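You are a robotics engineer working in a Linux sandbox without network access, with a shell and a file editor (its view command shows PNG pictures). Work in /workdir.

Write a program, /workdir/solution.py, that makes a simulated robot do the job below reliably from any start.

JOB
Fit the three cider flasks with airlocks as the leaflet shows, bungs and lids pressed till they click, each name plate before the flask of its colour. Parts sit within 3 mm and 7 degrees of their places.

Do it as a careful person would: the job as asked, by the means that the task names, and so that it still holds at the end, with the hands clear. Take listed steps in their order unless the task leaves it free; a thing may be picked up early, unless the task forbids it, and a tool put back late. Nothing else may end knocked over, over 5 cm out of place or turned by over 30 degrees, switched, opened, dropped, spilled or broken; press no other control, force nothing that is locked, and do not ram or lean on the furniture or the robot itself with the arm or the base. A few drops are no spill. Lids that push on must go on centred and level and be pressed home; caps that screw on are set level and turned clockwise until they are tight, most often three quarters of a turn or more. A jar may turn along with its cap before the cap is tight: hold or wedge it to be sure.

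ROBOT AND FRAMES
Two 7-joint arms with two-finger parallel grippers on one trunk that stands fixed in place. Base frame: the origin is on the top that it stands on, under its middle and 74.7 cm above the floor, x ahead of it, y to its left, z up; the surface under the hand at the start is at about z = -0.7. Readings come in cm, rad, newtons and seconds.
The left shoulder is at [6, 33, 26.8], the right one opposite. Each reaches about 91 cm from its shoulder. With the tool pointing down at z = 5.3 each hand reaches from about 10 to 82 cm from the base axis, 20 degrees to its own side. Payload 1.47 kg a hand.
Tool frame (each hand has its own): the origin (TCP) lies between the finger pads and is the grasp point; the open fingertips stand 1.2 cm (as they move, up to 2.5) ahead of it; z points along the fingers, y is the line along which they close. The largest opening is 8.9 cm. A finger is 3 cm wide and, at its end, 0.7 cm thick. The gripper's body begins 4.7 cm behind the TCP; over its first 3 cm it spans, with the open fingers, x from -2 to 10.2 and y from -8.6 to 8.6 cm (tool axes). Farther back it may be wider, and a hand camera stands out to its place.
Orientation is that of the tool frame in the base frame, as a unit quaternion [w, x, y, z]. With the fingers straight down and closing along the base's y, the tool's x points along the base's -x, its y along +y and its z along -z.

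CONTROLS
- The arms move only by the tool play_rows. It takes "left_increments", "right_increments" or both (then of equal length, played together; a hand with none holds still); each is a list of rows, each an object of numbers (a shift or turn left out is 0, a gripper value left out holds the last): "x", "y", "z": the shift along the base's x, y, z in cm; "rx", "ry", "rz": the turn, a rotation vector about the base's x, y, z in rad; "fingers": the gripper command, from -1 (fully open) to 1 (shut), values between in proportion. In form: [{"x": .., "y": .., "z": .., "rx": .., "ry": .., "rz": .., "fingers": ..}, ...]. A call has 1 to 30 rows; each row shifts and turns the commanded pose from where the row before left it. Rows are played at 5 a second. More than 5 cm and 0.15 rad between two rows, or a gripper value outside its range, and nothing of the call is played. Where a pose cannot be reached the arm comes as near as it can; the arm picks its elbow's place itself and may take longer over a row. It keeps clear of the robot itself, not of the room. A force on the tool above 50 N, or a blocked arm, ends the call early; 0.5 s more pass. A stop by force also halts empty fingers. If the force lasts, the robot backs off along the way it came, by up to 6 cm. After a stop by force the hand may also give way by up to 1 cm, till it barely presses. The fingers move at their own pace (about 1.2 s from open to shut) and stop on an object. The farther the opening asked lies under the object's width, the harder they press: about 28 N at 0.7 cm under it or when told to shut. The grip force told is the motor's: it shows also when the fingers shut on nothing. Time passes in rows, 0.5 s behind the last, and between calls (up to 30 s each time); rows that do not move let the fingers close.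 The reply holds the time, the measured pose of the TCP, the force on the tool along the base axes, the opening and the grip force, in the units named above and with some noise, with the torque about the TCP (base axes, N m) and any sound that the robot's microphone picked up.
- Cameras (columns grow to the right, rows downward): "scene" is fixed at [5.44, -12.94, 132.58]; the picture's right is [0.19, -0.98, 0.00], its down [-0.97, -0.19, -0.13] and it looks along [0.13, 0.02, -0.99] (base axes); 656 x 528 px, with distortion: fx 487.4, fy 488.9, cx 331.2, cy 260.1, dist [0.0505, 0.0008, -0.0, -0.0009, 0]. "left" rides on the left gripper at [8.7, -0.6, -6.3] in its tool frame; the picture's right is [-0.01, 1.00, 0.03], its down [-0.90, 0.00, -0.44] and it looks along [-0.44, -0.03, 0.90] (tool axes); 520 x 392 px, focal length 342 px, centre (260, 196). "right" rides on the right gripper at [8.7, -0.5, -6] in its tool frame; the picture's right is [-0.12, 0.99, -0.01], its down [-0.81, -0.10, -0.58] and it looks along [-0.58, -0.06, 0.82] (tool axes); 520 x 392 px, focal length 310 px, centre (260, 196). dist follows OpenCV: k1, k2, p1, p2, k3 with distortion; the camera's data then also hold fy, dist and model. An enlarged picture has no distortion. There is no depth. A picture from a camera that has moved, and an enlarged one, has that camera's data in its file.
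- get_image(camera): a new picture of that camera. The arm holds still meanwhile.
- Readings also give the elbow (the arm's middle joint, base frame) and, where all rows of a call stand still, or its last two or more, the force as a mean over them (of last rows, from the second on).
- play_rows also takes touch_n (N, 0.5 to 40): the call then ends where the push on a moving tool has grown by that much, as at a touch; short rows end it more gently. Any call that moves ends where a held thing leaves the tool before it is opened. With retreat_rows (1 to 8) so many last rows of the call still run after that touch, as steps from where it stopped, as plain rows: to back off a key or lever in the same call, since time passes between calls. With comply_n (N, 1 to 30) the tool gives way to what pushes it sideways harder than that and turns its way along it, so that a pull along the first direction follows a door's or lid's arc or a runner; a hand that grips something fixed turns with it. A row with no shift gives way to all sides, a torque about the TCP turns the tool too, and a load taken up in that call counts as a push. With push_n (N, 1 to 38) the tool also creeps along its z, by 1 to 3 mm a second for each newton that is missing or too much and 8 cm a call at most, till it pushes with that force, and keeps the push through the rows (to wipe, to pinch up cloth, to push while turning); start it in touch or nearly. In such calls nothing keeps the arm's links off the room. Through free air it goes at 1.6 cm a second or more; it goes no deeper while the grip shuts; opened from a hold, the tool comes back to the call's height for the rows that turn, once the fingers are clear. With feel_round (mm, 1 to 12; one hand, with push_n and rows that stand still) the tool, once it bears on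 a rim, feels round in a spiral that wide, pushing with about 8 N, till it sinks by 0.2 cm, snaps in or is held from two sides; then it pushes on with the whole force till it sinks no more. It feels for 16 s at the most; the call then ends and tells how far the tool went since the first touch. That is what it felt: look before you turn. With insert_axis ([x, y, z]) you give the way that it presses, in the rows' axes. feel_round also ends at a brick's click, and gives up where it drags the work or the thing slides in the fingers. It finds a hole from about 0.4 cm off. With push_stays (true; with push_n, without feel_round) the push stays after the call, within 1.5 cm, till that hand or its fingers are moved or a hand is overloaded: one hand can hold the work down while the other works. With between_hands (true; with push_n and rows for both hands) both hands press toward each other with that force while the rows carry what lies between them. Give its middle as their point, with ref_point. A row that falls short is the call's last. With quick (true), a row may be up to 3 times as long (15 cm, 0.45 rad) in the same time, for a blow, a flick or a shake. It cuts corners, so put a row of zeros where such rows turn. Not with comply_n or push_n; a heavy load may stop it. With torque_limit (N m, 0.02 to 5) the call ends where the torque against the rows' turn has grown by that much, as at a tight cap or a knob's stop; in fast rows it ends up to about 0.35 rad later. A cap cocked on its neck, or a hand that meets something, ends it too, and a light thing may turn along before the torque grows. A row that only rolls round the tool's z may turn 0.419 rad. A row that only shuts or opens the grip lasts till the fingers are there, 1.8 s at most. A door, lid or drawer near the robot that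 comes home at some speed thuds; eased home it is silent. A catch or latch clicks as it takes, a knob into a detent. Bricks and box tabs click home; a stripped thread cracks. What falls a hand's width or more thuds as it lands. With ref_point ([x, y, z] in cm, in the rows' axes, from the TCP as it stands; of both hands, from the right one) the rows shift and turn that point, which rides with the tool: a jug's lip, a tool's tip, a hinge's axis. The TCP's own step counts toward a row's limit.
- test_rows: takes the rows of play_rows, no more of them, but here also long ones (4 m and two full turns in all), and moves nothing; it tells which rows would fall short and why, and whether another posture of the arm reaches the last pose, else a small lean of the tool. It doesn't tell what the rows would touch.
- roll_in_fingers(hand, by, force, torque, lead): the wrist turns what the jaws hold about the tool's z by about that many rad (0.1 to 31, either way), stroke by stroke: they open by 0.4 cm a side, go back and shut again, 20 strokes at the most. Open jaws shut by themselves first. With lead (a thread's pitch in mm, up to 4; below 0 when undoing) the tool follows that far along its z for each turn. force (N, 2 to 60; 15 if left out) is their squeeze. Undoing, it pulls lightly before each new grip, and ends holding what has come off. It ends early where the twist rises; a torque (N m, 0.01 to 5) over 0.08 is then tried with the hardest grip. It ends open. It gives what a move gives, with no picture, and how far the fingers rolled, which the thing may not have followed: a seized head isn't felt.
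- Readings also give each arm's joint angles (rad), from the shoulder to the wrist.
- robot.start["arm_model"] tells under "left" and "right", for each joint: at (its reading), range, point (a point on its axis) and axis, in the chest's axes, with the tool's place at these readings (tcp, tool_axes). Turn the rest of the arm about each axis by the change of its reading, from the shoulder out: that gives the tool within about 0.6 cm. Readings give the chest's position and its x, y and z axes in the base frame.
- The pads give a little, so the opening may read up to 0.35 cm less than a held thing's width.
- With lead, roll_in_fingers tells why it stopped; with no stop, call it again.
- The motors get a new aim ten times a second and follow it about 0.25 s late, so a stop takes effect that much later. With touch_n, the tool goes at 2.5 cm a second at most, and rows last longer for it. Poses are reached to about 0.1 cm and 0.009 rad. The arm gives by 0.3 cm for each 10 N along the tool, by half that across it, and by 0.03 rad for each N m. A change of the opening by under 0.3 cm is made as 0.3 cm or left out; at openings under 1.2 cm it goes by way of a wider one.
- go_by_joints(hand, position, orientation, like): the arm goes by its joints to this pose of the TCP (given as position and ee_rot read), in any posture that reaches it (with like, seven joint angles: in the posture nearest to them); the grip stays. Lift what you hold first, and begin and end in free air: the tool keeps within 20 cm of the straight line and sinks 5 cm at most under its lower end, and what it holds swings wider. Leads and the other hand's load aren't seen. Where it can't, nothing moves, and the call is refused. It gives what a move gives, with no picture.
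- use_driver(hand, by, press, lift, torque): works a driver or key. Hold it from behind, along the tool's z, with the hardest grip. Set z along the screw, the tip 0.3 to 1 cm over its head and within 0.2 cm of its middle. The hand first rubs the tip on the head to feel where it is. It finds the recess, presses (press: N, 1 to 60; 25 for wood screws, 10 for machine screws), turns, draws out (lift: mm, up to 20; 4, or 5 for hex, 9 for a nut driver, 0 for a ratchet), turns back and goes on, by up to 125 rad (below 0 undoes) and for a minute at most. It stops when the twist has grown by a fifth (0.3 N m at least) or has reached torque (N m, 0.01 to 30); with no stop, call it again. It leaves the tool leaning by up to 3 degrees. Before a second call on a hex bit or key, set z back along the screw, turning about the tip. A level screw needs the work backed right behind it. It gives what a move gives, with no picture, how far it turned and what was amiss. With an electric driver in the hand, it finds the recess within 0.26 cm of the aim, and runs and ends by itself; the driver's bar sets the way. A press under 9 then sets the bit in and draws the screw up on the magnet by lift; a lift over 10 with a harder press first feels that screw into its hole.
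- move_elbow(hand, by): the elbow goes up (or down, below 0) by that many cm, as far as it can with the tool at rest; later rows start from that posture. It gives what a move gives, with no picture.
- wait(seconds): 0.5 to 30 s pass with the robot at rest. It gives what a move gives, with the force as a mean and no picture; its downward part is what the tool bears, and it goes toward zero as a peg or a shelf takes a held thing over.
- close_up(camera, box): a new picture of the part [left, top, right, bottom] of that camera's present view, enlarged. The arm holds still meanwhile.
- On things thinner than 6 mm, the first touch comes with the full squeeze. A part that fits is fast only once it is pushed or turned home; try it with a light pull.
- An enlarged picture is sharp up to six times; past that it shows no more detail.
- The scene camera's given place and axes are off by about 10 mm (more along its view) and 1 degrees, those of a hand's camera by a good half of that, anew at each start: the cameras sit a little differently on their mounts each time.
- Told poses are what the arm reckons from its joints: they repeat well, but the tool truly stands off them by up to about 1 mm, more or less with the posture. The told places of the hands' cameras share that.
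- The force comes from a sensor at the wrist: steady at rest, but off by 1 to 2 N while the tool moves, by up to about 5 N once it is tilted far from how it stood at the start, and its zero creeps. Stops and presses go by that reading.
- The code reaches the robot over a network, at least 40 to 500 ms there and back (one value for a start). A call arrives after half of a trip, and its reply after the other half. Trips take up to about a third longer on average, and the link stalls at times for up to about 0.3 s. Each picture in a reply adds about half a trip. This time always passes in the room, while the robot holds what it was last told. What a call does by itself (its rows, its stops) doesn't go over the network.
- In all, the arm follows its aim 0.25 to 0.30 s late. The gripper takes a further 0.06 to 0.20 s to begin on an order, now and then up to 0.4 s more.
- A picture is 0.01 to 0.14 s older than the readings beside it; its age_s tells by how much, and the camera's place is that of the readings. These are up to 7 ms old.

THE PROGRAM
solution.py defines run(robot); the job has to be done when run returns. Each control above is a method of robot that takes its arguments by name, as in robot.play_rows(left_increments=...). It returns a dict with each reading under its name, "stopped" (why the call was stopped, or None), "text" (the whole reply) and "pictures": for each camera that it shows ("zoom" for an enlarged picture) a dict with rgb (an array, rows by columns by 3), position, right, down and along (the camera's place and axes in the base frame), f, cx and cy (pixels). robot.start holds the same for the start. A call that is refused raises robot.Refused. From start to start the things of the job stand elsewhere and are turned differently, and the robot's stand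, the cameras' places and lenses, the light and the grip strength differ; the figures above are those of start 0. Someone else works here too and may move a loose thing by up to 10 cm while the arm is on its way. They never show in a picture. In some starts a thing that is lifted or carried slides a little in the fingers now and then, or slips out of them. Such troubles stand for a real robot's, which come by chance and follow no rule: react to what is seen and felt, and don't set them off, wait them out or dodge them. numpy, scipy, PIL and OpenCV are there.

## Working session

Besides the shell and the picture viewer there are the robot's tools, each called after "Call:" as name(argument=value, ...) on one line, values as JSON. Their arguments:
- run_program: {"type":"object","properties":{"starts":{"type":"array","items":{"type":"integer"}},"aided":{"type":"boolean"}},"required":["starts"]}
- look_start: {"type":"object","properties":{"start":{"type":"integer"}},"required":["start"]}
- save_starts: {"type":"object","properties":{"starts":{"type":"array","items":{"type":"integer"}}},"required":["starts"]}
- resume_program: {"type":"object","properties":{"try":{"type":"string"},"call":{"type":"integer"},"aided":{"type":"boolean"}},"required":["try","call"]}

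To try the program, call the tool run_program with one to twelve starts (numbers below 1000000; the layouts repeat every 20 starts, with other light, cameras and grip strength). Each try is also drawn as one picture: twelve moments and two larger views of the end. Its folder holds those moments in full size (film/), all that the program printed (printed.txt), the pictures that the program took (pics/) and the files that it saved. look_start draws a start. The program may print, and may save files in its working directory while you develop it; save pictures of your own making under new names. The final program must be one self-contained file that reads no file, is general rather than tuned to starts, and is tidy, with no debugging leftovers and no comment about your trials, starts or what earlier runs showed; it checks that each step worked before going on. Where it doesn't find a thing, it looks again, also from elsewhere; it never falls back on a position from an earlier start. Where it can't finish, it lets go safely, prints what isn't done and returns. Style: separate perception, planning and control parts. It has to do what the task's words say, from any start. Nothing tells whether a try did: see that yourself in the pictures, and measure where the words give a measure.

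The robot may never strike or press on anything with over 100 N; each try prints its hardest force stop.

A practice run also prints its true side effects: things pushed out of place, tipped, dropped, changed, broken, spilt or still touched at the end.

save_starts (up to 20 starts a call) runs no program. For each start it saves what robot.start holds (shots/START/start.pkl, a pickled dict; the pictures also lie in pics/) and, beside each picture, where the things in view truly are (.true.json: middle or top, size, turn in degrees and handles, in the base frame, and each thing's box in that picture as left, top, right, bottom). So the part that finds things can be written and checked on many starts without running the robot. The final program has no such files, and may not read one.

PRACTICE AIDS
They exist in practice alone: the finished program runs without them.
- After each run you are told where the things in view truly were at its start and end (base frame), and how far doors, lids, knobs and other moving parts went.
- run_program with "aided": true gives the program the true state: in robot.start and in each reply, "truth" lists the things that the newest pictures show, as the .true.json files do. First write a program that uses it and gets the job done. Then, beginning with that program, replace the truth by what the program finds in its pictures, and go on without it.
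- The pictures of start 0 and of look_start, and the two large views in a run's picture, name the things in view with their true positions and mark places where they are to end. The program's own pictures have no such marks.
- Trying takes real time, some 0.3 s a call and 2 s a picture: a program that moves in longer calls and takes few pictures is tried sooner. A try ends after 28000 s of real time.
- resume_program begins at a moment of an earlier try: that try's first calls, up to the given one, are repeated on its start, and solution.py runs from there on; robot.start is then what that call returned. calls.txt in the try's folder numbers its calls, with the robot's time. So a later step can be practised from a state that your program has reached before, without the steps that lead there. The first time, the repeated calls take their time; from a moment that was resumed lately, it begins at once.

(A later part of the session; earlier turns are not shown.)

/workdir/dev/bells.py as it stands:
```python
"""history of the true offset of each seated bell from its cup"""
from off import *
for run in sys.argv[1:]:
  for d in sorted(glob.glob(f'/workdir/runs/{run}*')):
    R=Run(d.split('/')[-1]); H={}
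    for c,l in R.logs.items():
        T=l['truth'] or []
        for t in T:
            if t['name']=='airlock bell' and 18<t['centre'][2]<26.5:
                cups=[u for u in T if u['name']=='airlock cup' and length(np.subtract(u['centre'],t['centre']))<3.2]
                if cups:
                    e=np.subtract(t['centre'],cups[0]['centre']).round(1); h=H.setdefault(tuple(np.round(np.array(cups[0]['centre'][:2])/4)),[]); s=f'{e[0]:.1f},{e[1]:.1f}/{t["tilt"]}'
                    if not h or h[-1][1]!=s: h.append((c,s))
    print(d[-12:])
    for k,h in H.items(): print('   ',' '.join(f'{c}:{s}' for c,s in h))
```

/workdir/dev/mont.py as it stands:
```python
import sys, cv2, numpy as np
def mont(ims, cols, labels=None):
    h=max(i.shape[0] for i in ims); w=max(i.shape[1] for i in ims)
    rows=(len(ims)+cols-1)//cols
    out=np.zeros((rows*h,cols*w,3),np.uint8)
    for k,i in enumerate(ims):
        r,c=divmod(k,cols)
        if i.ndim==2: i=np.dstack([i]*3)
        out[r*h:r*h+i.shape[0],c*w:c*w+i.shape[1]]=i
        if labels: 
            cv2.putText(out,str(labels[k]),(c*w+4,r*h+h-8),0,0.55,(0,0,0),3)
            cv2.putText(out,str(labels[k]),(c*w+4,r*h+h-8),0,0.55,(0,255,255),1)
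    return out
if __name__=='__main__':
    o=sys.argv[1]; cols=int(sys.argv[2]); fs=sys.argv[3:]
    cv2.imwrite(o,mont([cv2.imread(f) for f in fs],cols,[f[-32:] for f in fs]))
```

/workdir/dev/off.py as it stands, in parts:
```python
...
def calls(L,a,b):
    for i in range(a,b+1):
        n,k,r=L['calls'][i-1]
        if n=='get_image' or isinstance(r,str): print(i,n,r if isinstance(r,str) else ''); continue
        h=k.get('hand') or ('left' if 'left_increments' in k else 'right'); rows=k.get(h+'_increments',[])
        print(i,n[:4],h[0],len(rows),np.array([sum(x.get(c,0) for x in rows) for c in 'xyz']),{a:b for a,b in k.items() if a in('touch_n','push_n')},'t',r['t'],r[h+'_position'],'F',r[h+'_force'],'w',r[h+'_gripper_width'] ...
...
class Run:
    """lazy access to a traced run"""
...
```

```bash
cd /workdir/dev; python lidpress.py 022 023 024 025 028; python bells.py 022 023 024 025 028
```

```text
022_start102 444 w4.19 lid +0.1,+0.1 t 1 yaw343 bell -0.1,+0.0 | 4.0:+0.0,+0.1/0/-1 28.0:+0.1,+0.0/0/1 :-0.1,-0.1/0/0 | end -0.1,+0.0
022_start102 470 w4.03 lid -0.1,+0.1 t 0 yaw282 bell -0.2,+0.0 | 4.0:0/-1/-1 28.0:0/0/0 :0/0/0 | end -0.1,+0.0
022_start102 495 w4.22 lid +0.1,+0.1 t 0 yaw  1 bell +0.0,+0.1 | 4.0:+0.1,+0.0/0/0 28.0:0/0/1 :-0.1,+0.0/0/0 | end +0.0,+0.1
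023_start103 574 w4.17 lid +0.1,+0.0 t 0 yaw 26 bell +0.1,+0.1 | 4.0:0/0/0 28.0:+0.0,-0.1/0/-1 :0/-1/0 | end +0.0,+0.1
023_start103 599 w4.09 lid +0.0,+0.0 t 1 yaw 91 bell -0.1,+0.1 | 4.0:0/0/0 28.0:0/0/0 :0/0/0 | end -0.1,+0.1
023_start103 624 w4.17 lid -0.1,+0.0 t 0 yaw  1 bell +0.0,+0.0 | 4.0:0/0/-1 28.0:0/-1/0 :+0.0,+0.1/0/0 | end +0.1,+0.1
023_start115 584 w4.04 lid -0.2,+0.0 t 0 yaw236 bell -0.1,+0.1 | 4.0:-0.1,+0.1/0/0 28.0:+0.0,-0.1/0/0 :-0.1,+0.0/0/-1 | end -0.2,+0.1
023_start115 607 w4.18 lid -0.1,+0.0 t 0 yaw277 bell -0.1,+0.1 | 4.0:-0.4,-0.2/-3/3 28.0:0/1/0 :+0.1,+0.0/-1/0 | end -0.3,-0.1
023_start115 631 w4.42 lid -0.2,+0.0 t 0 yaw237 bell +0.0,+0.0 | 4.0:-0.3,+0.0/0/-2 8.0:+0.1,+0.0/0/0 28.0:+0.0,-0.2/14/18 :+0.1,+0.0/0/0 | end -0.1,-0.2
024_start101 382 w4.13 lid -0.1,+0.0 t 0 yaw351 bell +0.0,+0.0 | 4.0:0/0/0 28.0:0/0/0 :0/-1/0 | end +0.0,+0.0
024_start101 405 w4.43 lid -0.1,+0.1 t 0 yaw201 bell -0.1,+0.1 | 4.0:0/0/0 28.0:0/-1/0 :-0.1,+0.0/1/1 | end -0.2,+0.1
024_start101 428 w4.43 lid +0.0,-0.1 t 0 yaw181 bell +0.1,+0.0 | 4.0:0/0/0 28.0:0/0/0 :0/0/0 | end +0.0,+0.0
024_start110 407 w4.36 lid -0.1,-0.1 t 0 yaw 31 bell +0.0,-0.1 | 4.0:-0.3,-0.2/1/-3 28.0:0/0/1 :0/0/0 | end -0.3,-0.2
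024_start110 442 w3.93 lid +0.1,-0.1 t 0 yaw 21 bell -0.2,+0.1 | 4.0:0/0/0 28.0:0/0/1 :0/0/0 :0/0/0 :0/0/0 :0/0/0 40:-0.2,-0.2/0/0 :+0.2,+0.1/0/0 | end -0.2,+0.1
024_start110 474 w4.18 lid +0.0,+0.0 t 0 yaw 84 bell -0.1,+0.0 | 4.0:0/0/0 28.0:0/0/0 :0/0/0 | end -0.1,+0.0
024_start112 580 w4.13 lid +0.0,+0.1 t 0 yaw139 bell -0.1,+0.0 | 4.0:0/-1/-1 28.0:0/1/1 :+0.0,-0.1/0/0 | end -0.1,-0.1
025_start104 385 w4.44 lid -0.1,+0.1 t 0 yaw192 bell -0.1,+0.0 | 4.0:+0.0,+0.1/0/1 28.0:0/1/0 :0/-1/0 | end -0.1,+0.1
025_start104 408 w4.25 lid -0.2,-0.1 t 0 yaw179 bell -0.1,-0.1 | 4.0:-0.2,-0.2/1/1 28.0:0/0/0 :0/0/0 | end -0.2,-0.3
025_start104 433 w4.12 lid -0.1,-0.1 t 1 yaw 97 bell +0.1,-0.1 | 4.0:-0.1,+0.0/0/1 28.0:0/0/0 :0/0/0 | end +0.0,+0.0
025_start106 334 w4.22 lid +0.1,+0.0 t 0 yaw272 bell +0.0,+0.0 | 4.0:+0.1,+0.1/0/0 28.0:0/0/0 :0/0/0 | end +0.1,+0.1
025_start106 359 w3.93 lid +0.1,+0.0 t 1 yaw220 bell +0.0,+0.0 | 4.0:+0.0,+0.1/-1/-1 28.0:0/0/0 :0/0/0 | end +0.0,+0.1
025_start107 378 w4.27 lid +0.0,+0.1 t 0 yaw255 bell +0.0,+0.0 | 4.0:+0.0,+0.1/1/1 28.0:0/0/0 :+0.0,-0.1/0/0 | end +0.0,+0.0
025_start107 401 w4.49 lid +0.0,+0.2 t 0 yaw 78 bell +0.0,+0.2 | 4.0:+0.0,+0.1/0/0 28.0:+0.0,-0.1/1/0 :0/-1/0 | end +0.0,+0.2
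025_start107 424 w4.23 lid +0.1,+0.1 t 1 yaw343 bell +0.0,+0.1 | 4.0:+0.0,+0.1/0/0 28.0:0/0/0 :+0.0,-0.1/0/0 | end +0.0,+0.1
028_start108 490 w4.21 lid +0.0,+0.0 t 0 yaw253 bell -0.2,+0.1 | 4.0:+0.1,-0.1/0/1 28.0:0/-1/-1 :0/0/0 | end +0.0,+0.0
028_start108 515 w3.91 lid +0.0,-0.1 t 1 yaw137 bell -0.1,-0.1 | 4.0:-0.2,-0.1/1/-2 28.0:0/1/0 :0/-1/-1 | end -0.3,-0.2
028_start108 538 w4.45 lid +0.0,-0.1 t 0 yaw172 bell -0.1,+0.0 | 4.0:+0.0,-0.1/0/0 28.0:-0.1,+0.0/0/0 :0/0/0 | end -0.1,+0.0
028_start109 360 w4.42 lid +0.0,+0.0 t 0 yaw 96 bell -0.2,+0.0 | 4.0:+0.1,+0.0/1/0 28.0:0/1/1 :+0.0,-0.1/0/-1 | end -0.1,-0.1
028_start109 383 w4.38 lid +0.0,+0.1 t 1 yaw191 bell +0.0,+0.0 | 4.0:+0.1,+0.1/-1/1 28.0:0/1/1 :0/0/0 | end +0.1,+0.1
028_start109 408 w4.10 lid -0.1,-0.1 t 0 yaw260 bell -0.1,+0.0 | 4.0:0/0/0 28.0:0/0/0 :-0.1,+0.0/0/0 | end -0.1,+0.0
028_start111 464 w4.17 lid -0.1,+0.2 t 0 yaw221 bell -0.1,+0.0 | 4.0:-0.1,+0.2/1/1 28.0:+0.1,+0.0/0/1 :+0.0,-0.1/0/-1 | end -0.1,+0.0
028_start111 487 w4.17 lid +0.0,+0.1 t 1 yaw102 bell +0.0,+0.0 | 4.0:0/-1/0 28.0:+0.0,-0.1/1/1 :0/-1/0 | end +0.0,-0.1
028_start111 512 w4.06 lid +0.0,+0.1 t 1 yaw272 bell +0.0,+0.1 | 4.0:0/0/0 28.0:0/0/0 :+0.0,+0.1/0/1 | end +0.0,+0.2
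028_start113 428 w4.35 lid -0.1,+0.0 t 0 yaw318 bell +0.0,+0.1 | 4.0:0/0/0 28.0:0/0/-1 :0/0/0 | end +0.0,+0.1
028_start113 453 w4.00 lid -0.1,+0.0 t 1 yaw115 bell -0.2,+0.1 | 4.0:+0.0,-0.1/0/0 28.0:0/0/0 :0/0/0 | end -0.2,+0.0
028_start113 476 w4.47 lid -0.2,+0.0 t 0 yaw 91 bell +0.1,+0.1 | 4.0:-0.5,-0.1/0/0 28.0:+0.0,-0.1/0/0 :+0.0,+0.1/0/0 | end -0.4,+0.0
022_start102
    378:-0.1,0.0/0
    402:-0.2,0.0/0 481:-0.1,0.0/0
    426:0.0,0.1/0
023_start103
    506:0.1,0.1/0 584:0.0,0.1/0
    530:-0.1,0.1/0
    554:0.0,0.0/0
023_start115
    518:-0.1,0.1/0 594:-0.2,0.1/0
    542:-0.1,0.1/0 618:-0.3,-0.1/1
    566:0.0,0.0/0
024_start101
    299:0.0,0.0/0
    323:-0.1,0.1/0 415:-0.2,0.1/0
    364:0.1,0.0/0
024_start110
    336:0.0,-0.1/0 419:-0.3,-0.2/1
    361:-0.1,0.0/0 439:-0.2,0.1/0
    386:-0.1,0.0/0
024_start112
    536:-0.1,0.0/0
    560:0.0,0.0/0
025_start104
    314:-0.1,0.0/0 395:-0.1,0.1/0
    338:-0.1,-0.1/0
    367:0.1,-0.1/0
025_start106
    292:0.0,0.0/0 344:0.1,0.1/0
    316:0.0,0.0/0
025_start107
    312:0.0,0.0/0
    336:0.0,0.2/0
    360:0.0,0.1/0
028_start108
    424:-0.2,0.1/0 500:0.0,0.0/0
    448:-0.1,-0.1/0 525:-0.3,-0.2/1
    472:-0.1,0.0/0
028_start109
    290:-0.2,0.0/0 370:-0.1,-0.1/0
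    316:0.0,0.0/0 393:0.1,0.1/0
    342:-0.1,0.0/0
028_start111
    396:-0.1,0.0/0
    422:0.0,0.0/0 499:0.0,-0.1/0
    446:0.0,0.1/0
028_start113
    345:0.0,0.1/0
    369:-0.2,0.1/0 463:-0.2,0.0/0
    393:0.1,0.1/0
```

```bash
cd /workdir; cat src/30_planning.py
```

```text
# ======================================================================================
# Planning: free space and the ways through it
# ======================================================================================

CRUISE_LEVEL = 31.0  # over the table; nothing on it is taller, and all long moves stay above it
CRUISE_SLACK = 0.3  # how far from their limits the joints stay in long moves
WORK_SLACK = 0.12
LOOK_BACK = 9.5  # how far the hand stands off to see past its fingers
HAND_MARGIN = 0.25
LINK_MARGIN = 1.5
SELF_MARGIN = 2.5  # the robot stops an arm that comes nearer to itself
FAR = 5.0  # clearances are not told apart beyond this


def gaps(spheres, others):
    """The least distance between two sets of spheres, for each of many pairs of sets."""
    here, there = spheres[..., :3], others[..., :3]
    squares = (length(here) ** 2)[..., None] + (length(there) ** 2)[..., None, :]
    apart = np.sqrt(np.maximum(squares - 2 * here @ np.swapaxes(there, -1, -2), 0))
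    return (apart - spheres[..., 3:] - others[..., None, :, 3]).min(axis=(-1, -2))


def lookout(arm, heading, pitch):
    """A high, compact posture, turned inward by heading, its camera tipped outward by pitch."""
    shoulder, elbow = -0.1, 1.0
    wrist = np.pi - shoulder - elbow - np.radians(pitch) + np.arcsin(arm.mount[0, 2])
    return np.array([np.radians(heading), shoulder, 0, elbow, 0, wrist, 0])


@dataclass(eq=False)
class Visit:
    """A way down from cruise level: by a pose to look from, and one straight above the goal."""

    arm: Arm
    entry_posture: np.ndarray
    goal_posture: np.ndarray
    entry: np.ndarray
    look: np.ndarray
    above: np.ndarray
    goal: np.ndarray
    cost: float

    def moved(self, motion):
        return replace(self, look=motion @ self.look, above=motion @ self.above, goal=motion @ self.goal)


class Space:
    """The room that one arm has, with its fingers at one or more openings and perhaps a load."""

    def __init__(self, world, arm, other_arm, openings, load=None, ignore=()):
        self.arm, self.table, self.things = arm, world.table, world.things(but=ignore)
        self.hand = np.vstack([hand_spheres(opening, arm.mount) for opening in np.atleast_1d(openings)])
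        self.load = np.pad(load.corners, ((0, 0), (0, 1))) if load else np.empty((0, 4))
        self.load = self.load[::1 + len(self.load) // 30]
        self.robot = np.vstack([MAST - (0, 0, 0, SELF_MARGIN - LINK_MARGIN), other_arm])
        self.things += [Thing(ARM_GUARD, thing.pose) for thing in self.things if thing.shape is ARM_FOOT]

    def from_things(self, spheres):
        centres, radii = spheres[..., :3].reshape(-1, 3), spheres[..., 3].ravel()
        clear = np.full(len(centres), FAR)
        for thing in self.things:
            near = np.flatnonzero(length(centres - thing.middle) < thing.radius + radii + FAR)
            if len(near):
                clear[near] = np.minimum(clear[near], thing.distance(centres[near]) - radii[near])
        return clear.reshape(spheres.shape[:-1]).min(axis=-1, initial=FAR)

    def height(self, spheres):
        return (spheres[..., 2] - spheres[..., 3]).min(axis=-1) - self.table

    def hand_room(self, tools):
        """The clearance that the hand has to spare at each tool pose."""
        hand = carried_spheres(tools, self.hand)
        return np.minimum(self.from_things(hand) - HAND_MARGIN, FAR * self.height(hand))

    def laden_hand(self, tools):
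        return carried_spheres(tools, np.vstack([self.hand, self.load]))

    def laden_room(self, tools):
        return self.from_things(self.laden_hand(tools)) - HAND_MARGIN

    def arm_room(self, postures):
        """The clearance that the links have to spare, and the whole arm from the robot itself."""
        links, hand = self.arm.link_spheres(postures), self.laden_hand(self.arm.tool_at(postures))
        joints = np.concatenate([[joint] * len(row) for joint, row in LINKS])
        moving = links[:, joints > 0]
        own = np.min([gaps(hand, links[:, joints < 5]), gaps(links[:, joints > 3], links[:, joints < 2]),
                      gaps(hand, self.robot), gaps(moving, self.robot)], axis=0)
        return np.minimum(own - SELF_MARGIN, np.minimum(self.from_things(moving), self.height(moving)) - LINK_MARGIN)

    def cruise_room(self, postures):
        """As arm_room, for a hand and forearm that also have to stay above the cruise level."""
        forearm = self.arm.link_spheres(postures)[:, -11:]
        outer = np.concatenate([self.laden_hand(self.arm.tool_at(postures)), forearm], axis=1)
        return np.min([self.arm_room(postures) - 1.0, self.from_things(outer) - LINK_MARGIN,
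                       self.height(outer) - CRUISE_LEVEL], axis=0)

    def effort(self, postures, start):
        """How awkward each posture is, and how far from a start."""
        travel = np.abs(postures - start) @ (0.25, 0.15, 0.25, 0.1, 0.2, 0.1, 0.08)
        twist = 0.3 * np.abs(postures[:, [2, 4]]).sum(axis=1) + 3 * ramp(postures[:, 1], -0.7, -1.4)
        strain = ramp(self.arm.slack(postures), 0.7, 0.0) + 2 * ramp(postures[:, 3], 1.0, 0.4)
        return travel + twist + strain + sum(4 * ramp(length(postures - bad), 0.9, 0.3) for bad in self.arm.shunned)

    def stand_offs(self, tools, distance):
        """For each tool pose, one farther back along the fingers, swerving if need be, and the room on the way."""
        backs, room = tools.copy(), np.full(len(tools), -FAR)
        for swerve in (0, 0.3 * Y, -0.3 * Y, 0.4 * X, -0.4 * X):
            tight = np.flatnonzero(room < 0.5)
            if len(tight):
                ends = tools[tight] @ shifted(distance * (swerve - Z))
                gained = self.laden_room(np.linspace(tools[tight], ends, 6)[1:]).min(axis=0)
                better = gained > room[tight] + 0.1
                backs[tight[better]], room[tight[better]] = ends[better], gained[better]
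        return backs, room

    def visit(self, tools, lift, start):
        """The easiest visit to any of some tool poses, or None."""
        tools = tools[self.hand_room(tools) > 0]
        if not len(tools):
            return None
        aboves = shifted(lift * Z) @ tools
        looks, room = self.stand_offs(aboves, LOOK_BACK - lift)
        room = np.minimum(room, self.hand_room(np.linspace(tools, aboves, 3)).min(axis=0))
        free = np.flatnonzero(room > 0)
        postures, index = self.arm.solve(tools[free], swivels=16)
        index = free[index]
        costs = self.effort(postures, start) + ramp(room, 1.0, 0.0)[index]
        order = np.argsort(costs)[:150]
        order = order[(self.arm.slack(postures[order]) > WORK_SLACK) & (self.arm_room(postures[order]) > 0)]
        for _ in range(min(len(order), 6)):
            best, which = order[0], index[order[0]]
            way_out = self.way_out(postures[best], tools[which], aboves[which], looks[which])
            if way_out:
                entry, posture = way_out
                cost = (costs[best] + self.effort(posture[None], start)[0]) / 2
                return Visit(self.arm, posture, postures[best], entry, looks[which], aboves[which], tools[which], cost)
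            order = order[length(postures[order] - postures[best]) > 0.5]
            if not len(order):
                break
        return None

    def followed(self, posture, poses):
        """The posture at the end of a row of tool poses, if the arm has room all along it."""
        postures = self.arm.follow(posture, poses)
        if postures is None or self.arm.slack(postures).min() < WORK_SLACK or self.arm_room(postures).min() < 0:
            return None
        return postures[-1] if np.abs(np.diff([posture, *postures], axis=0)).max() < 0.4 else None

    def way_out(self, posture, goal, above, look):
        """A tool pose at cruise level that straight moves lead to from a goal, and the posture there."""
        posture = self.followed(posture, straight_line(goal, above, 3.0) + straight_line(above, look, 3.0))
        if posture is None:
            return None
        outward = unit((look[:3, 3] - self.arm.shoulder) * (1, 1, 0))
        rise = max(CRUISE_LEVEL + 1.0 - self.height(self.laden_hand(look)), 0.0)
        for out, aside in ((0, 0), (-10, 0), (12, 0), (-20, 0), (22, 0), (8, 20), (8, -20), (-8, 28), (-8, -28)):
            entry = shifted(out * outward + aside * np.cross(Z, outward) + rise * Z) @ look
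            poses = np.array(straight_line(look, entry, 3.0))
            if self.laden_room(poses).min() > HAND_MARGIN:
                end = self.followed(posture, poses)
                if end is not None and self.cruises(end[None])[0]:
                    return entry, end
        return None

    def at_ease(self, postures):
        """Whether each posture keeps well away from the joints' limits and from a stretched elbow."""
        return (self.arm.slack(postures) > CRUISE_SLACK) & (postures[..., 1] > -1.1) & (postures[..., 3] > 0.75)

    def cruises(self, postures):
        """Whether each posture is fit to begin or end a long move."""
        return self.at_ease(postures) & (self.cruise_room(postures) > 0)

    def viewpoints(self, target, direction, distance, upward=np.zeros(3)):
        """Postures at cruise level, best first, from which the camera sees a target.

        They are near the wanted direction and distance, with the picture's top towards upward.
        """
        dome = [np.cos(lean) * Z + np.sin(lean) * level_direction(full_circle(10)) for lean in (0.2, 0.5, 0.8)]
        rays = np.vstack([unit(direction + 1e-3), *dome])
        eyes = target + distance * np.vstack([rays, 1.25 * rays])
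        blocked = np.any([thing.hides(target, eyes) & (thing.distance(target[None]) > 1) for thing in self.things], 0)
        x, y, z = unit(target - eyes).T
        aimed = shifted(eyes) @ turned(Z, np.arctan2(y, x)) @ turned(Y, np.arccos(z))
        cameras = (aimed[:, None] @ turned(Z, full_circle(12))).reshape(-1, 4, 4)
        tools = cameras @ inverse(self.arm.mount)
        astray = 5 * length(rays - rays[0])
        costs = np.repeat(np.concatenate([astray, astray + 0.6]) + 3 * blocked, 12)
        costs += cameras[:, :3, 1] @ upward + 2 * ramp(tools[:, 2, 2], -0.7, 0.0)
        costs += 10 * (self.height(self.laden_hand(tools)) < CRUISE_LEVEL)
        postures, index = self.arm.solve(tools, swivels=8)
        postures = postures[np.argsort(costs[index] + self.effort(postures, self.arm.posture))[:400]]
        postures = postures[self.cruises(postures)]
        eyes = (self.arm.tool_at(postures) @ self.arm.mount)[:, :3, 3]
        sights = np.insert(np.linspace(eyes, target, 12, axis=1)[:, 3:], 3, 4.0, axis=2)
        hidden = np.minimum(gaps(sights, self.arm.link_spheres(postures)), gaps(sights, self.robot)) < 0
        return postures[np.argsort(hidden, kind="stable")]

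    def detours(self, start, goal, count=500):
        """Postures at cruise level by way of which a joint motion might go, the nearest first."""
        chance, tucked = np.random.default_rng(0), lookout(self.arm, 0, -15)
        tucked[[0, 6]] = (start + goal)[[0, 6]] / 2
        vias = chance.dirichlet((1, 1, 0.5), count) @ [start, goal, tucked]
        vias += np.linspace(0, 1.2, count)[:, None] * chance.normal(size=(count, 7))
        vias = vias[self.cruises(vias)]
        return vias[np.argsort(length(vias - start) ** 2 + length(vias - goal) ** 2)]

    def routes(self, start, goal):
        """Rows of postures from start to goal with free joint motions between them, the most direct first."""
        def is_free(here, there):
            sweep = np.linspace(here, there, 2 + int(np.abs(there - here).max() / 0.08))
            return self.cruise_room(sweep).min() >= needed

        needed = min(0.0, self.cruise_room(np.array([start, goal])).min() - 0.2)
        if is_free(start, goal):
            yield self.stops(start, goal)
        firsts, lasts = [], []
        for via in self.detours(start, goal):
            chains = []
            if is_free(start, via):
                firsts.append(via)
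                chains = [[via, last] for last in lasts]
            if is_free(via, goal):
                lasts.append(via)
                chains = [[via] if first is via else [first, via] for first in firsts]
            for chain in sorted(chains, key=lambda chain: length(chain[-1] - chain[0]))[:4]:
                if is_free(chain[0], chain[-1]):
                    yield [stop for leg in itertools.pairwise([start, *chain, goal]) for stop in self.stops(*leg)]
                    break

    def stops(self, start, goal):
        """Cuts a joint motion into pieces in which the tool stays near the straight line."""
        shares = np.linspace(0, 1, 9)
        for count in range(1, 8):
            stops = np.linspace(start, goal, count + 1)
            track = self.arm.tool_at(np.linspace(stops[:-1], stops[1:], len(shares)))[..., :3, 3]
            chord = track[0] + shares[:, None, None] * (track[-1] - track[0])
            sag = np.minimum(track[0], track[-1])[:, 2] - track[..., 2]
            if length(track - chord).max() < 14 and sag.max() < 3:
                break
        return list(stops[1:])


def parking(world, arm):
    """The lookout that is turned as far outward as the wall allows."""
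    postures = np.array([lookout(arm, heading, -15) for heading in range(50, -81, -10)])
    room = Space(world, arm, MAST, FULL_OPENING).cruise_room(postures)
    best = np.argmax(np.minimum(room, 0))
    return postures[best + np.cumprod(room[best + 1:] > 0).sum()]


def working_space(world, arms, arm, openings, **details):
    """The room that an arm has while the other one is parked."""
    other = arms[arm is arms[0]]
    return Space(world, arm, other.spheres(other.parking), openings, **details)


# ======================================================================================
# Planning: grasps and transfers
# ======================================================================================

PICK_PLAY = 1.3  # how much wider than a part the fingers open to come down on it
PLACE_PLAY = 0.7  # and to leave it
LOWEST_GRIP = 0.3  # how near to the table they come


@dataclass(eq=False)
class Grasp:
    """A tool pose in the frame of a part, and the part's width there."""

    pose: np.ndarray
    width: float
    cost: float


@dataclass(eq=False)
class Transfer:
    """How one arm takes a part to its seat or, if there is none, to another place on the bench."""

    part: Thing
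    grasp: Grasp
    pick: Visit
    place: Visit
    seat: Thing = None

    @property
    def cost(self):
        return self.grasp.cost + self.pick.cost + self.place.cost


def fingertip_place(grip, scale, lean, reach):
    """Where in a part's xz plane the fingertips come, so that no corner of them is more than reach past its axis."""
    x, z = PAD_WIDTH * (2 * lean / np.pi - 0.5) - grip.aside, grip.low * scale
    if reach < FAR:
        x = min(x, reach - PAD_WIDTH * np.cos(lean))
        z = max(z + min(x, 0) * np.tan(lean), LOWEST_GRIP)
    return np.array([x, 0, z]) + PAD_WIDTH / 2 * np.array([np.cos(lean), 0, np.sin(lean)])


def grasps(part):
    """Ways to hold a part, the tool leaning about the line along which it closes; the easiest come first.

    They come from the part's top, unless it stands on that.
    """
    kind, found = part.shape, []
    frame, grips, reaches, widest = np.eye(4), kind.grips, [FAR], kind.solids[0].corners
    if not is_upright(part):
        grips = [grip for grip in grips if grip.width > 0.95 * np.ptp(widest[:, 0])]
        reaches = [widest[:, 1].max() * part.scale - LOWEST_GRIP]
    if part.pose[2, 2] < -0.5:
        frame = shifted(kind.height * part.scale * Z) @ turned(X, np.pi)
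        grips = [Grip(grips[0].width, kind.height - widest[:, 2].max() + LOWEST_GRIP, np.pi / 2)]
    elif 0.6 < reaches[0] < FAR:
        reaches.append(0.6)
    tilts = np.radians(np.linspace(-90, 90, 13 if kind.is_round else 25))
    for grip, tilt, reach in itertools.product(grips, tilts, reaches):
        lean, width = abs(tilt), grip.width * part.scale
        tip = fingertip_place(grip, part.scale, lean, reach) * (np.sign(tilt), 1, 1)
        pose = turned(Z, grip.spin) @ shifted(tip) @ turned(Y, np.pi - tilt) @ shifted(-fingertip(width) * Z)
        low_camera = max(tilt, 0) * (6 if width < EDGE_ON_WIDTH else 1.5)
        cost = 0.5 * lean + 1.2 * lean ** 2 + low_camera + grip.cost + (reach < reaches[0])
        found.append(Grasp(frame @ pose, width, cost))
    return sorted(found, key=lambda grasp: grasp.cost)


def closings(part):
    """A part's widths, each with the frames about its widest solid whose y runs across it there, more or less level."""
    kind = part.shape
    frame = part.pose @ shifted(part.scale * kind.solids[0].frame[:3, 3])
    ends = part.pose @ shifted(part.scale * kind.middle) @ turned(X, [-np.pi / 2, np.pi / 2])
    spins = [full_circle(24)] if kind.is_round else [full_circle(2), full_circle(2) + np.pi / 2]
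    for frames in [frame @ turned(Z, spin) for spin in spins] + [ends]:
        width = np.ptp(part.corners @ frames[0, :3, 1])
        frames = frames[np.abs(frames[:, 2, 1]) < 0.45]
        if len(frames) and width + PICK_PLAY < FULL_OPENING:
            yield width, frames


def pinches(part, bite):
    """A part's widths, each with many tool poses in which the pads reach over it by at least some bite."""
    solid, floor = part.shape.solids[0], part.corners[:, 2].min() + LOWEST_GRIP
    core = np.mgrid[-1:1:5j, -1:1:5j, -1:1:5j].reshape(3, -1).T * solid.half * (Z if solid.is_round else 1)
    core = np.unique(part.to_world(carried(solid.frame, core)), axis=0)
    offsets = [(x, 0, z) for x in (0, -0.6, 0.6, -1.2, 1.2, -2.6, 2.6) for z in (1.0, 0.4, -0.6, -1.5)]
    for width, frames in closings(part):
        tips = (frames[:, None, None] @ turned(Y, full_circle(24))[:, None] @ shifted(offsets)).reshape(-1, 4, 4)
        tips = tips[tips[:, 2, 2] < -0.2]
        lowest = tips[:, 2, 3] - np.abs(tips[:, 2, :2]) @ (PAD_WIDTH / 2, (width + PICK_PLAY) / 2 + 0.7)
        tips = tips @ shifted(np.outer(np.maximum(floor - lowest, 0) / tips[:, 2, 2], Z))
        x, _, z = carried(inverse(tips), core).T
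        tips = tips[np.minimum(PAD_WIDTH / 2 - np.abs(x), -z).max(axis=0) > bite]
        yield width, np.random.default_rng(0).permutation(tips)[:800] @ shifted(-fingertip(width) * Z)


def spun(part):
    """The poses that all put a part in the same place; in one of them its y is level."""
    if not part.shape.is_round:
        return part.pose @ turned(Z, full_circle(2))
    return part.pose @ turned(Z, np.arctan2(part.pose[2, 1], part.pose[2, 0]) + full_circle(24))


def nearest_spin(part, other):
    """Of the poses that put a part in the same place, the one nearest to the pose of another."""
    relative = inverse(part.pose) @ other.pose
    spin = np.arctan2(relative[1, 0] - relative[0, 1], relative[0, 0] + relative[1, 1])
    return part.pose @ turned(Z, spin if part.shape.is_round else np.pi * np.round(spin / np.pi))


def free_spots(world, arms):
    """Roomy places on the bench within easy reach, the best first."""
    spots = world.bench_grid(4.0).reshape(-1, 3)
    room = np.min([thing.distance(spots) for thing in world.things()] + [length(spots) - 10], axis=0)
    reaches = np.array([length((spots - arm.shoulder)[:, :2]) for arm in arms])
    awkward = ramp(reaches, 60, 85) + ramp(reaches, 35, 15)
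    costs = awkward.mean(axis=0) + 2 * awkward.min(axis=0)
    costs += 3 * ramp(room, 14, 4) + length(spots - world.rack.middle) / 60
    for _ in range(8):
        best = spots[np.argmin(costs + 100 * (room < 6))]
        costs[length(spots - best) < 12] = np.inf
        yield best


def bench_visits(world, arms, opening, height):
    """Visits that bring upright fingers to a height over free places on the bench."""
    upright = turned(Z, full_circle(12)) @ turned(Y, np.pi)
    for spot in free_spots(world, arms):
        tools = shifted(spot + (height + fingertip(opening)) * Z) @ upright
        for arm in sorted(arms, key=lambda arm: length(arm.shoulder - world.rack.middle)):
            if visit := working_space(world, arms, arm, opening).visit(tools, 1.0, arm.posture):
                yield visit


class Planner:
    """Plans how one part is moved."""

    def __init__(self, world, arms, part):
        self.world, self.arms, self.part = world, arms, part
        self.holds = [(arm, grasp) for grasp in grasps(part) for arm in arms]
        self.pick_here = cache(lambda arm, grasp: self.pick(arm, grasp, spun(part)))

    def visit(self, arm, grasp, poses, play, lift, start):
        load = replace(self.part, pose=inverse(grasp.pose))
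        space = working_space(self.world, self.arms, arm, (grasp.width, grasp.width + play), load=load, ignore=[self.part])
        return space.visit(poses @ grasp.pose, lift, start)

    def pick(self, arm, grasp, poses):
        on_table = self.part.corners[:, 2].min() < self.world.table + 1 and self.part.shape.is_round
        return self.visit(arm, grasp, poses, PICK_PLAY, 0.8 + (0 if on_table else self.part.shape.depth), arm.posture)

    def place(self, arm, grasp, poses, start):
        return self.visit(arm, grasp, poses, PLACE_PLAY, self.part.shape.depth + 1.3, start)

    def transfer(self, poses):
        """The easiest way to take the part to any of some poses in one grasp, or None."""
        best = None
        for arm, grasp in self.holds:
            if best and grasp.cost + 1.0 > best.cost:
                break
            pick = self.pick_here(arm, grasp)
            place = pick and self.place(arm, grasp, poses, pick.entry_posture)
            if place and (not best or grasp.cost + pick.cost + place.cost < best.cost):
                best = Transfer(self.part, grasp, pick, place)
        return best

    def to_seat(self, seat):
        transfer = self.transfer(shifted(seat.shape.let_go * Z) @ spun(seat))
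        return transfer and replace(transfer, seat=seat)

    def seating_grasps(self, seat):
        """The easiest few arms and grasps with which the part could be put into a seat."""
        poses = shifted(seat.shape.let_go * Z) @ spun(seat)
        able = ((arm, grasp) for grasp in grasps(seat) for arm in self.arms if self.place(arm, grasp, poses, arm.posture))
        return list(itertools.islice(able, 3))

    def to_bench(self, attitude, onward):
        """A transfer that rests the part on the bench so that one of some arms and grasps can take it on, or None."""
        if not any(self.pick_here(arm, grasp) for arm, grasp in self.holds):
            return None
        rested = resting(self.part.shape, self.part.scale, attitude, 0.0)
        for spot in free_spots(self.world.without(self.part), self.arms):
            poses = shifted(spot) @ turned(Z, full_circle(12)) @ rested.pose
            handy = [any(self.pick(arm, grasp, pose[None]) for arm, grasp in onward) for pose in poses]
            if any(handy) and (transfer := self.transfer(np.vstack([spun(replace(rested, pose=pose))[::2] for pose in poses[handy]]))):
                return transfer
        return None

    def towards(self, seat):
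        """The first transfer on the part's way to a seat: it is stood up or, failing that, laid on its side."""
        kind, onward = seat.shape, self.seating_grasps(seat)
        lying = resting(kind, seat.scale, turned(Y if kind.is_round else -X, np.radians(kind.tilts[0])), 0.0)
        righting = [grasp for grasp in grasps(lying) if 0.4 < -grasp.pose[2, 2] < 0.8]
        return onward and (self.to_bench(np.eye(4), onward)
                           or self.to_bench(lying.pose, list(itertools.product(self.arms, righting))))

    def into_the_open(self):
        """A transfer that takes the part out of a tight place by whatever can be got hold of, or None."""
        part = self.part
        rested = resting(part.shape, part.scale, part.pose, 0.0)
        for bite, arm in itertools.product((0.9, 0.3), self.arms):
            for width, tools in pinches(part, bite):
                space = working_space(self.world, self.arms, arm, (width, width + PICK_PLAY), ignore=[part])
                pick = space.visit(tools, 0.8, arm.posture)
                for spot in free_spots(self.world.without(part), self.arms) if pick else ():
                    grasp = Grasp(inverse(part.pose) @ pick.goal, width, 0.0)
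                    poses = shifted(spot) @ turned(Z, full_circle(12)) @ rested.pose
                    if place := self.place(arm, grasp, poses, pick.entry_posture):
                        return Transfer(part, grasp, pick, place)
        return None


def next_transfer(world, arms, seat):
    """What to move next so as to fill a seat: a part for it, straight or by way of the bench, or a part in its way."""
    def plans():
        yield from (Planner(world, arms, part).to_seat(seat) for part in parts)
        yield from (Planner(world, arms, part).towards(seat) for part in parts)
        for part, other in itertools.product(parts, world.parts(*AIRLOCK)):
            if other is not part and length(other.middle - [part.middle, seat.middle]).min() < 15:
                unhindered = Planner(world.without(other), arms, part)
                if unhindered.to_seat(seat) or unhindered.towards(seat):
                    yield Planner(world, arms, other).to_bench(np.eye(4), [(arm, grasps(other)[0]) for arm in arms])
        yield from (Planner(world, arms, part).into_the_open() for part in parts)

    parts = sorted(world.parts(seat.shape), key=lambda part: world.rack.to_local(part.middle)[0])
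    parts = [part for part in parts if length(part.middle - seat.middle) < 4] or parts
    return next(filter(None, plans()), None)
```

```bash
cd /workdir; cp -r src tmp/src_ctx10; cd dev; python -c "
from off import *
R=Run('028_start113'); calls(R.L,468,480)
print(sum(isinstance(c[2],str) for c in R.L['calls']))
for i in (474,475,476,477,478):
    r=R.L['calls'][i-1][2]
    print(i,[(t['name'],t['centre'],t['tilt']) for t in r.get('truth') or [] if t['centre'][2]>15][:12])
print(R.L['calls'][476][2]['text'][:1500])
print(R.L['calls'][476][2]['truth'][0])
print(R.L['calls'][476][1])
"
```

```text
468 play l 2 [0 0 0] {} t 730.8 [47.0, -23.24, 3.48] F [0.1, 0.5, -0.2] w 4.68 27.6  
469 play l 1 [ 0.02 -0.01  0.79] {} t 731.6 [47.01, -23.25, 4.23] F [0.1, 0.4, -0.3] w 4.68 28.0  
470 play l 3 [-0.21  0.12  8.92] {} t 733.0 [46.78, -23.14, 13.16] F [0.1, 0.3, -0.1] w 4.68 28.1  
471 play l 9 [-5.88  8.24 22.39] {} t 735.5 [40.92, -14.86, 35.64] F [0.0, 0.1, -0.5] w 4.68 28.3  
472 go_b l 0 [0 0 0] {} t 737.5 [34.96, 10.29, 37.28] F [0.1, 0.5, -0.1] w 4.68 27.8  
473 play l 1 [ 0.06 -0.04 -0.03] {} t 738.3 [35.08, 10.19, 37.24] F [0.2, 0.5, -0.2] w 4.68 27.7  
474 play l 3 [-0.06  0.06 -7.39] {} t 739.5 [35.0, 10.28, 29.83] F [-0.3, 0.4, -0.2] w 4.68 28.1  
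475 get_image 
476 play l 1 [-0.11 -0.06 -0.01] {} t 740.5 [34.89, 10.24, 29.89] F [0.0, 0.5, -0.1] w 4.68 27.5  
477 play l 12 [ 0.   -0.02 -2.97] {'touch_n': 4.0} t 743.0 [35.01, 10.22, 28.03] F [0.1, 0.6, 0.9] w 4.68 27.8 stopped in row 10 (left hand): the force on the tool changed by as much as was asked; the  
478 play l 13 [ 0.   0.  -3.2] {'touch_n': 28.0} t 745.3 [35.03, 10.18, 27.95] F [0.6, 1.8, 2.2] w 4.64 28.1 stopped in row 9 (left hand): the force on the tool changed by as much as was asked; the c snap
479 play l 2 [0 0 0] {} t 746.7 [34.9, 10.21, 27.87] F [0.2, 0.5, 0.1] w 5.33 0.0  
480 play l 1 [-0.01  0.03  2.02] {} t 747.5 [34.91, 10.22, 29.87] F [0.2, 0.6, -0.4] w 5.33 0.0  
2
474 [('airlock cup', [35.0, 10.2, 21.3], 0), ('airlock bell', [35.1, 10.3, 23.8], 0), ('airlock cup', [33.1, 36.3, 21.3], 0), ('airlock bell', [34.0, 23.3, 23.8], 0), ('airlock cup', [34.0, 23.2, 21.3], 0), ('airlock bell', [32.9, 36.3, 23.8], 0), ('rubber bung', [33.1, 36.4, 18.3], 0), ('airlock lid', [34.0, 23.2, 25.4], 0), ('rubber bung', [35.0, 10.2, 18.3], 0), ('airlock lid', [34.9, 10.2, 27.3], 0), ('rubber bung', [34.1, 23.3, 18.3], 0), ('airlock lid', [33.1, 36.3, 25.4], 0)]
475 [('airlock cup', [35.0, 10.2, 21.3], 0), ('airlock bell', [35.1, 10.3, 23.8], 0), ('airlock cup', [33.1, 36.3, 21.3], 0), ('airlock bell', [34.0, 23.3, 23.8], 0), ('airlock cup', [34.0, 23.2, 21.3], 0), ('airlock bell', [32.9, 36.3, 23.8], 0), ('rubber bung', [33.1, 36.4, 18.3], 0), ('airlock lid', [34.0, 23.2, 25.4], 0), ('rubber bung', [35.0, 10.2, 18.3], 0), ('airlock lid', [34.9, 10.3, 27.4], 0), ('rubber bung', [34.1, 23.3, 18.3], 0), ('airlock lid', [33.1, 36.3, 25.4], 0)]
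476 [('airlock cup', [35.0, 10.2, 21.3], 0), ('airlock bell', [35.1, 10.3, 23.8], 0), ('airlock cup', [33.1, 36.3, 21.3], 0), ('airlock bell', [34.0, 23.3, 23.8], 0), ('airlock cup', [34.0, 23.2, 21.3], 0), ('airlock bell', [32.9, 36.3, 23.8], 0), ('rubber bung', [33.1, 36.4, 18.3], 0), ('airlock lid', [34.0, 23.2, 25.4], 0), ('rubber bung', [35.0, 10.2, 18.3], 0), ('airlock lid', [34.8, 10.2, 27.4], 0), ('rubber bung', [34.1, 23.3, 18.3], 0), ('airlock lid', [33.1, 36.3, 25.4], 0)]
477 [('airlock cup', [35.0, 10.2, 21.3], 0), ('airlock bell', [34.6, 10.2, 23.8], 4), ('airlock cup', [33.1, 36.3, 21.3], 0), ('airlock bell', [34.0, 23.3, 23.8], 0), ('airlock cup', [34.0, 23.2, 21.3], 0), ('airlock bell', [32.9, 36.3, 23.8], 0), ('rubber bung', [33.1, 36.4, 18.3], 0), ('airlock lid', [34.0, 23.2, 25.4], 0), ('rubber bung', [35.0, 10.2, 18.3], 0), ('airlock lid', [35.0, 10.2, 25.5], 0), ('rubber bung', [34.1, 23.3, 18.3], 0), ('airlock lid', [33.1, 36.3, 25.4], 0)]
478 [('airlock cup', [35.0, 10.2, 21.3], 0), ('airlock bell', [34.6, 10.1, 23.8], 3), ('airlock cup', [33.1, 36.3, 21.3], 0), ('airlock bell', [34.0, 23.3, 23.8], 0), ('airlock cup', [34.0, 23.2, 21.3], 0), ('airlock bell', [32.9, 36.3, 23.8], 0), ('rubber bung', [33.1, 36.4, 18.3], 0), ('airlock lid', [34.0, 23.2, 25.4], 0), ('rubber bung', [35.0, 10.2, 18.3], 0), ('airlock lid', [35.0, 10.1, 25.4], 0), ('rubber bung', [34.1, 23.3, 18.3], 0), ('airlock lid', [33.1, 36.3, 25.4], 0)]
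t: 743.0
left_position: [35.01, 10.22, 28.03]
left_ee_rot: [-0.002, 0.956, 0.295, 0.002]
left_force: [0.1, 0.6, 0.9]
left_wrist_torque: [-0.06, 0.02, -0.01]
left_gripper_width: 4.68
left_gripper_force: 27.8
left_joint angles: [0.625, -0.368, 0.038, 2.257, 0.009, 1.255, 1.255]
left_elbow: [1.28, 36.11, 56.0]
right_position: [12.87, -72.11, 63.11]
right_ee_rot: [0.11, 0.755, -0.633, 0.133]
right_force: [0.1, -0.6, -0.6]
right_wrist_torque: [0.06, 0.0, 0.01]
right_gripper_width: 5.76
right_gripper_force: 0.1
right_joint angles: [-1.302, -0.112, -0.08, 1.018, -0.012, 1.888, 0.009]
right_elbow: [6.1, -35.0, 56.51]
left joints allow a turn about the tool's z of: [5.411, -1.92]
chest position: [0.01, -0.0, 26.8]
chest axes: [[1.0, 0.0, 0.0], [0.0, 1.0, 0.0], [0.0, 0.0, 1.0]]
stopped in row 10 (left hand): the force on the tool changed by as much as was asked; the commanded pose now lies on the row's line, as far along as the tool got
{'name': 'airlock cup', 'centre': [35.0, 10.2, 21.3], 'size': [4.4, 4.4, 8.2], 'yaw': 37.0, 'tilt': 0, 'foot_top_z': [17.2, 25.4]}
{'left_increments': [{'x': 5.5782917343094596e-05, 'y': -0.0015071942881217382, 'z': -0.24714421557158417, 'rx': -0.00015799618973063502, 'ry': 4.5686810775771874e-05, 'rz': 3.220230720704067e-05}, {'x': 5.578291735020002e-05, 'y': -0.0015071942881199618, 'z': -0.24714421557158772, 'rx': -0.0001579961897306343, 'ry': 4.568681077577093e-05, 'rz': 3.220230720709001e-05}, {'x': 5.5782917343094596e-05, 'y': -0.0015071942881217382, 'z': -0.24714421557158417, 'rx': -0.00015799618973063497, 'ry': 4.568681077577168e-05, 'rz': 3.220230720699047e-05}, {'x': 5.5782917343094596e-05, 'y': -0.0015071942881217382, 'z': -0.24714421557158417, 'rx': -0.00015799618973063497, 'ry': 4.568681077577134e-05, 'rz': 3.2202307207074525e-05}, {'x':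 5.578291735020002e-05, 'y': -0.0015071942881217382, 'z': -0.24714421557158772, 'rx': -0.00015799618973063405, 'ry': 4.5686810775770905e-05, 'rz': 3.2202307207018926e-05}, {'x': 5.5782917343094596e-05, 'y': -0.0015071942881217382, 'z': -0.24714421557158417, 'rx': -0.0001579961897306344, 'ry': 4.5686810775771596e-05, 'rz': 3.220230720711077e-05}, {'x': 5.5782917343094596e-05, 'y': -0.0015071942881199618, 'z': -0.24714421557158417, 'rx': -0.00015799618973063527, 'ry': 4.568681077577162e-05, 'rz': 3.2202307206996144e-05}, {'x': 5.578291735020002e-05, 'y': -0.0015071942881217382, 'z': -0.24714421557158772, 'rx': -0.00015799618973063518, 'ry': 4.568681077577116e-05, 'rz': 3.2202307207086803e-05}, {'x': 5.5782917343094596e-05, 'y': -0.0015071942881217382, 'z': -0.24714421557158417, 'rx': -0.0001579961897306346, 'ry': 4.568681077577138e-05, 'rz': 3.220230720702884e-05}, {'x': 5.5782917343094596e-05, 'y': -0.0015071942881199618, 'z': -0.24714421557158417, 'rx': -0.00015799618973063434, 'ry': 4.56868107757717e-05, 'rz': 3.2202307207063364e-05}, {'x': 5.578291735020002e-05, 'y': -0.0015071942881217382, 'z': -0.24714421557158772, 'rx': -0.00015799618973063478, 'ry': 4.568681077577115e-05, 'rz': 3.2202307207069036e-05}, {'x': 5.5782917343094596e-05, 'y': -0.0015071942881217382, 'z': -0.24714421557158417, 'rx': -0.00015799618973063513, 'ry': 4.568681077577115e-05, 'rz': 3.220230720711353e-05}], 'touch_n': 4.0}
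```

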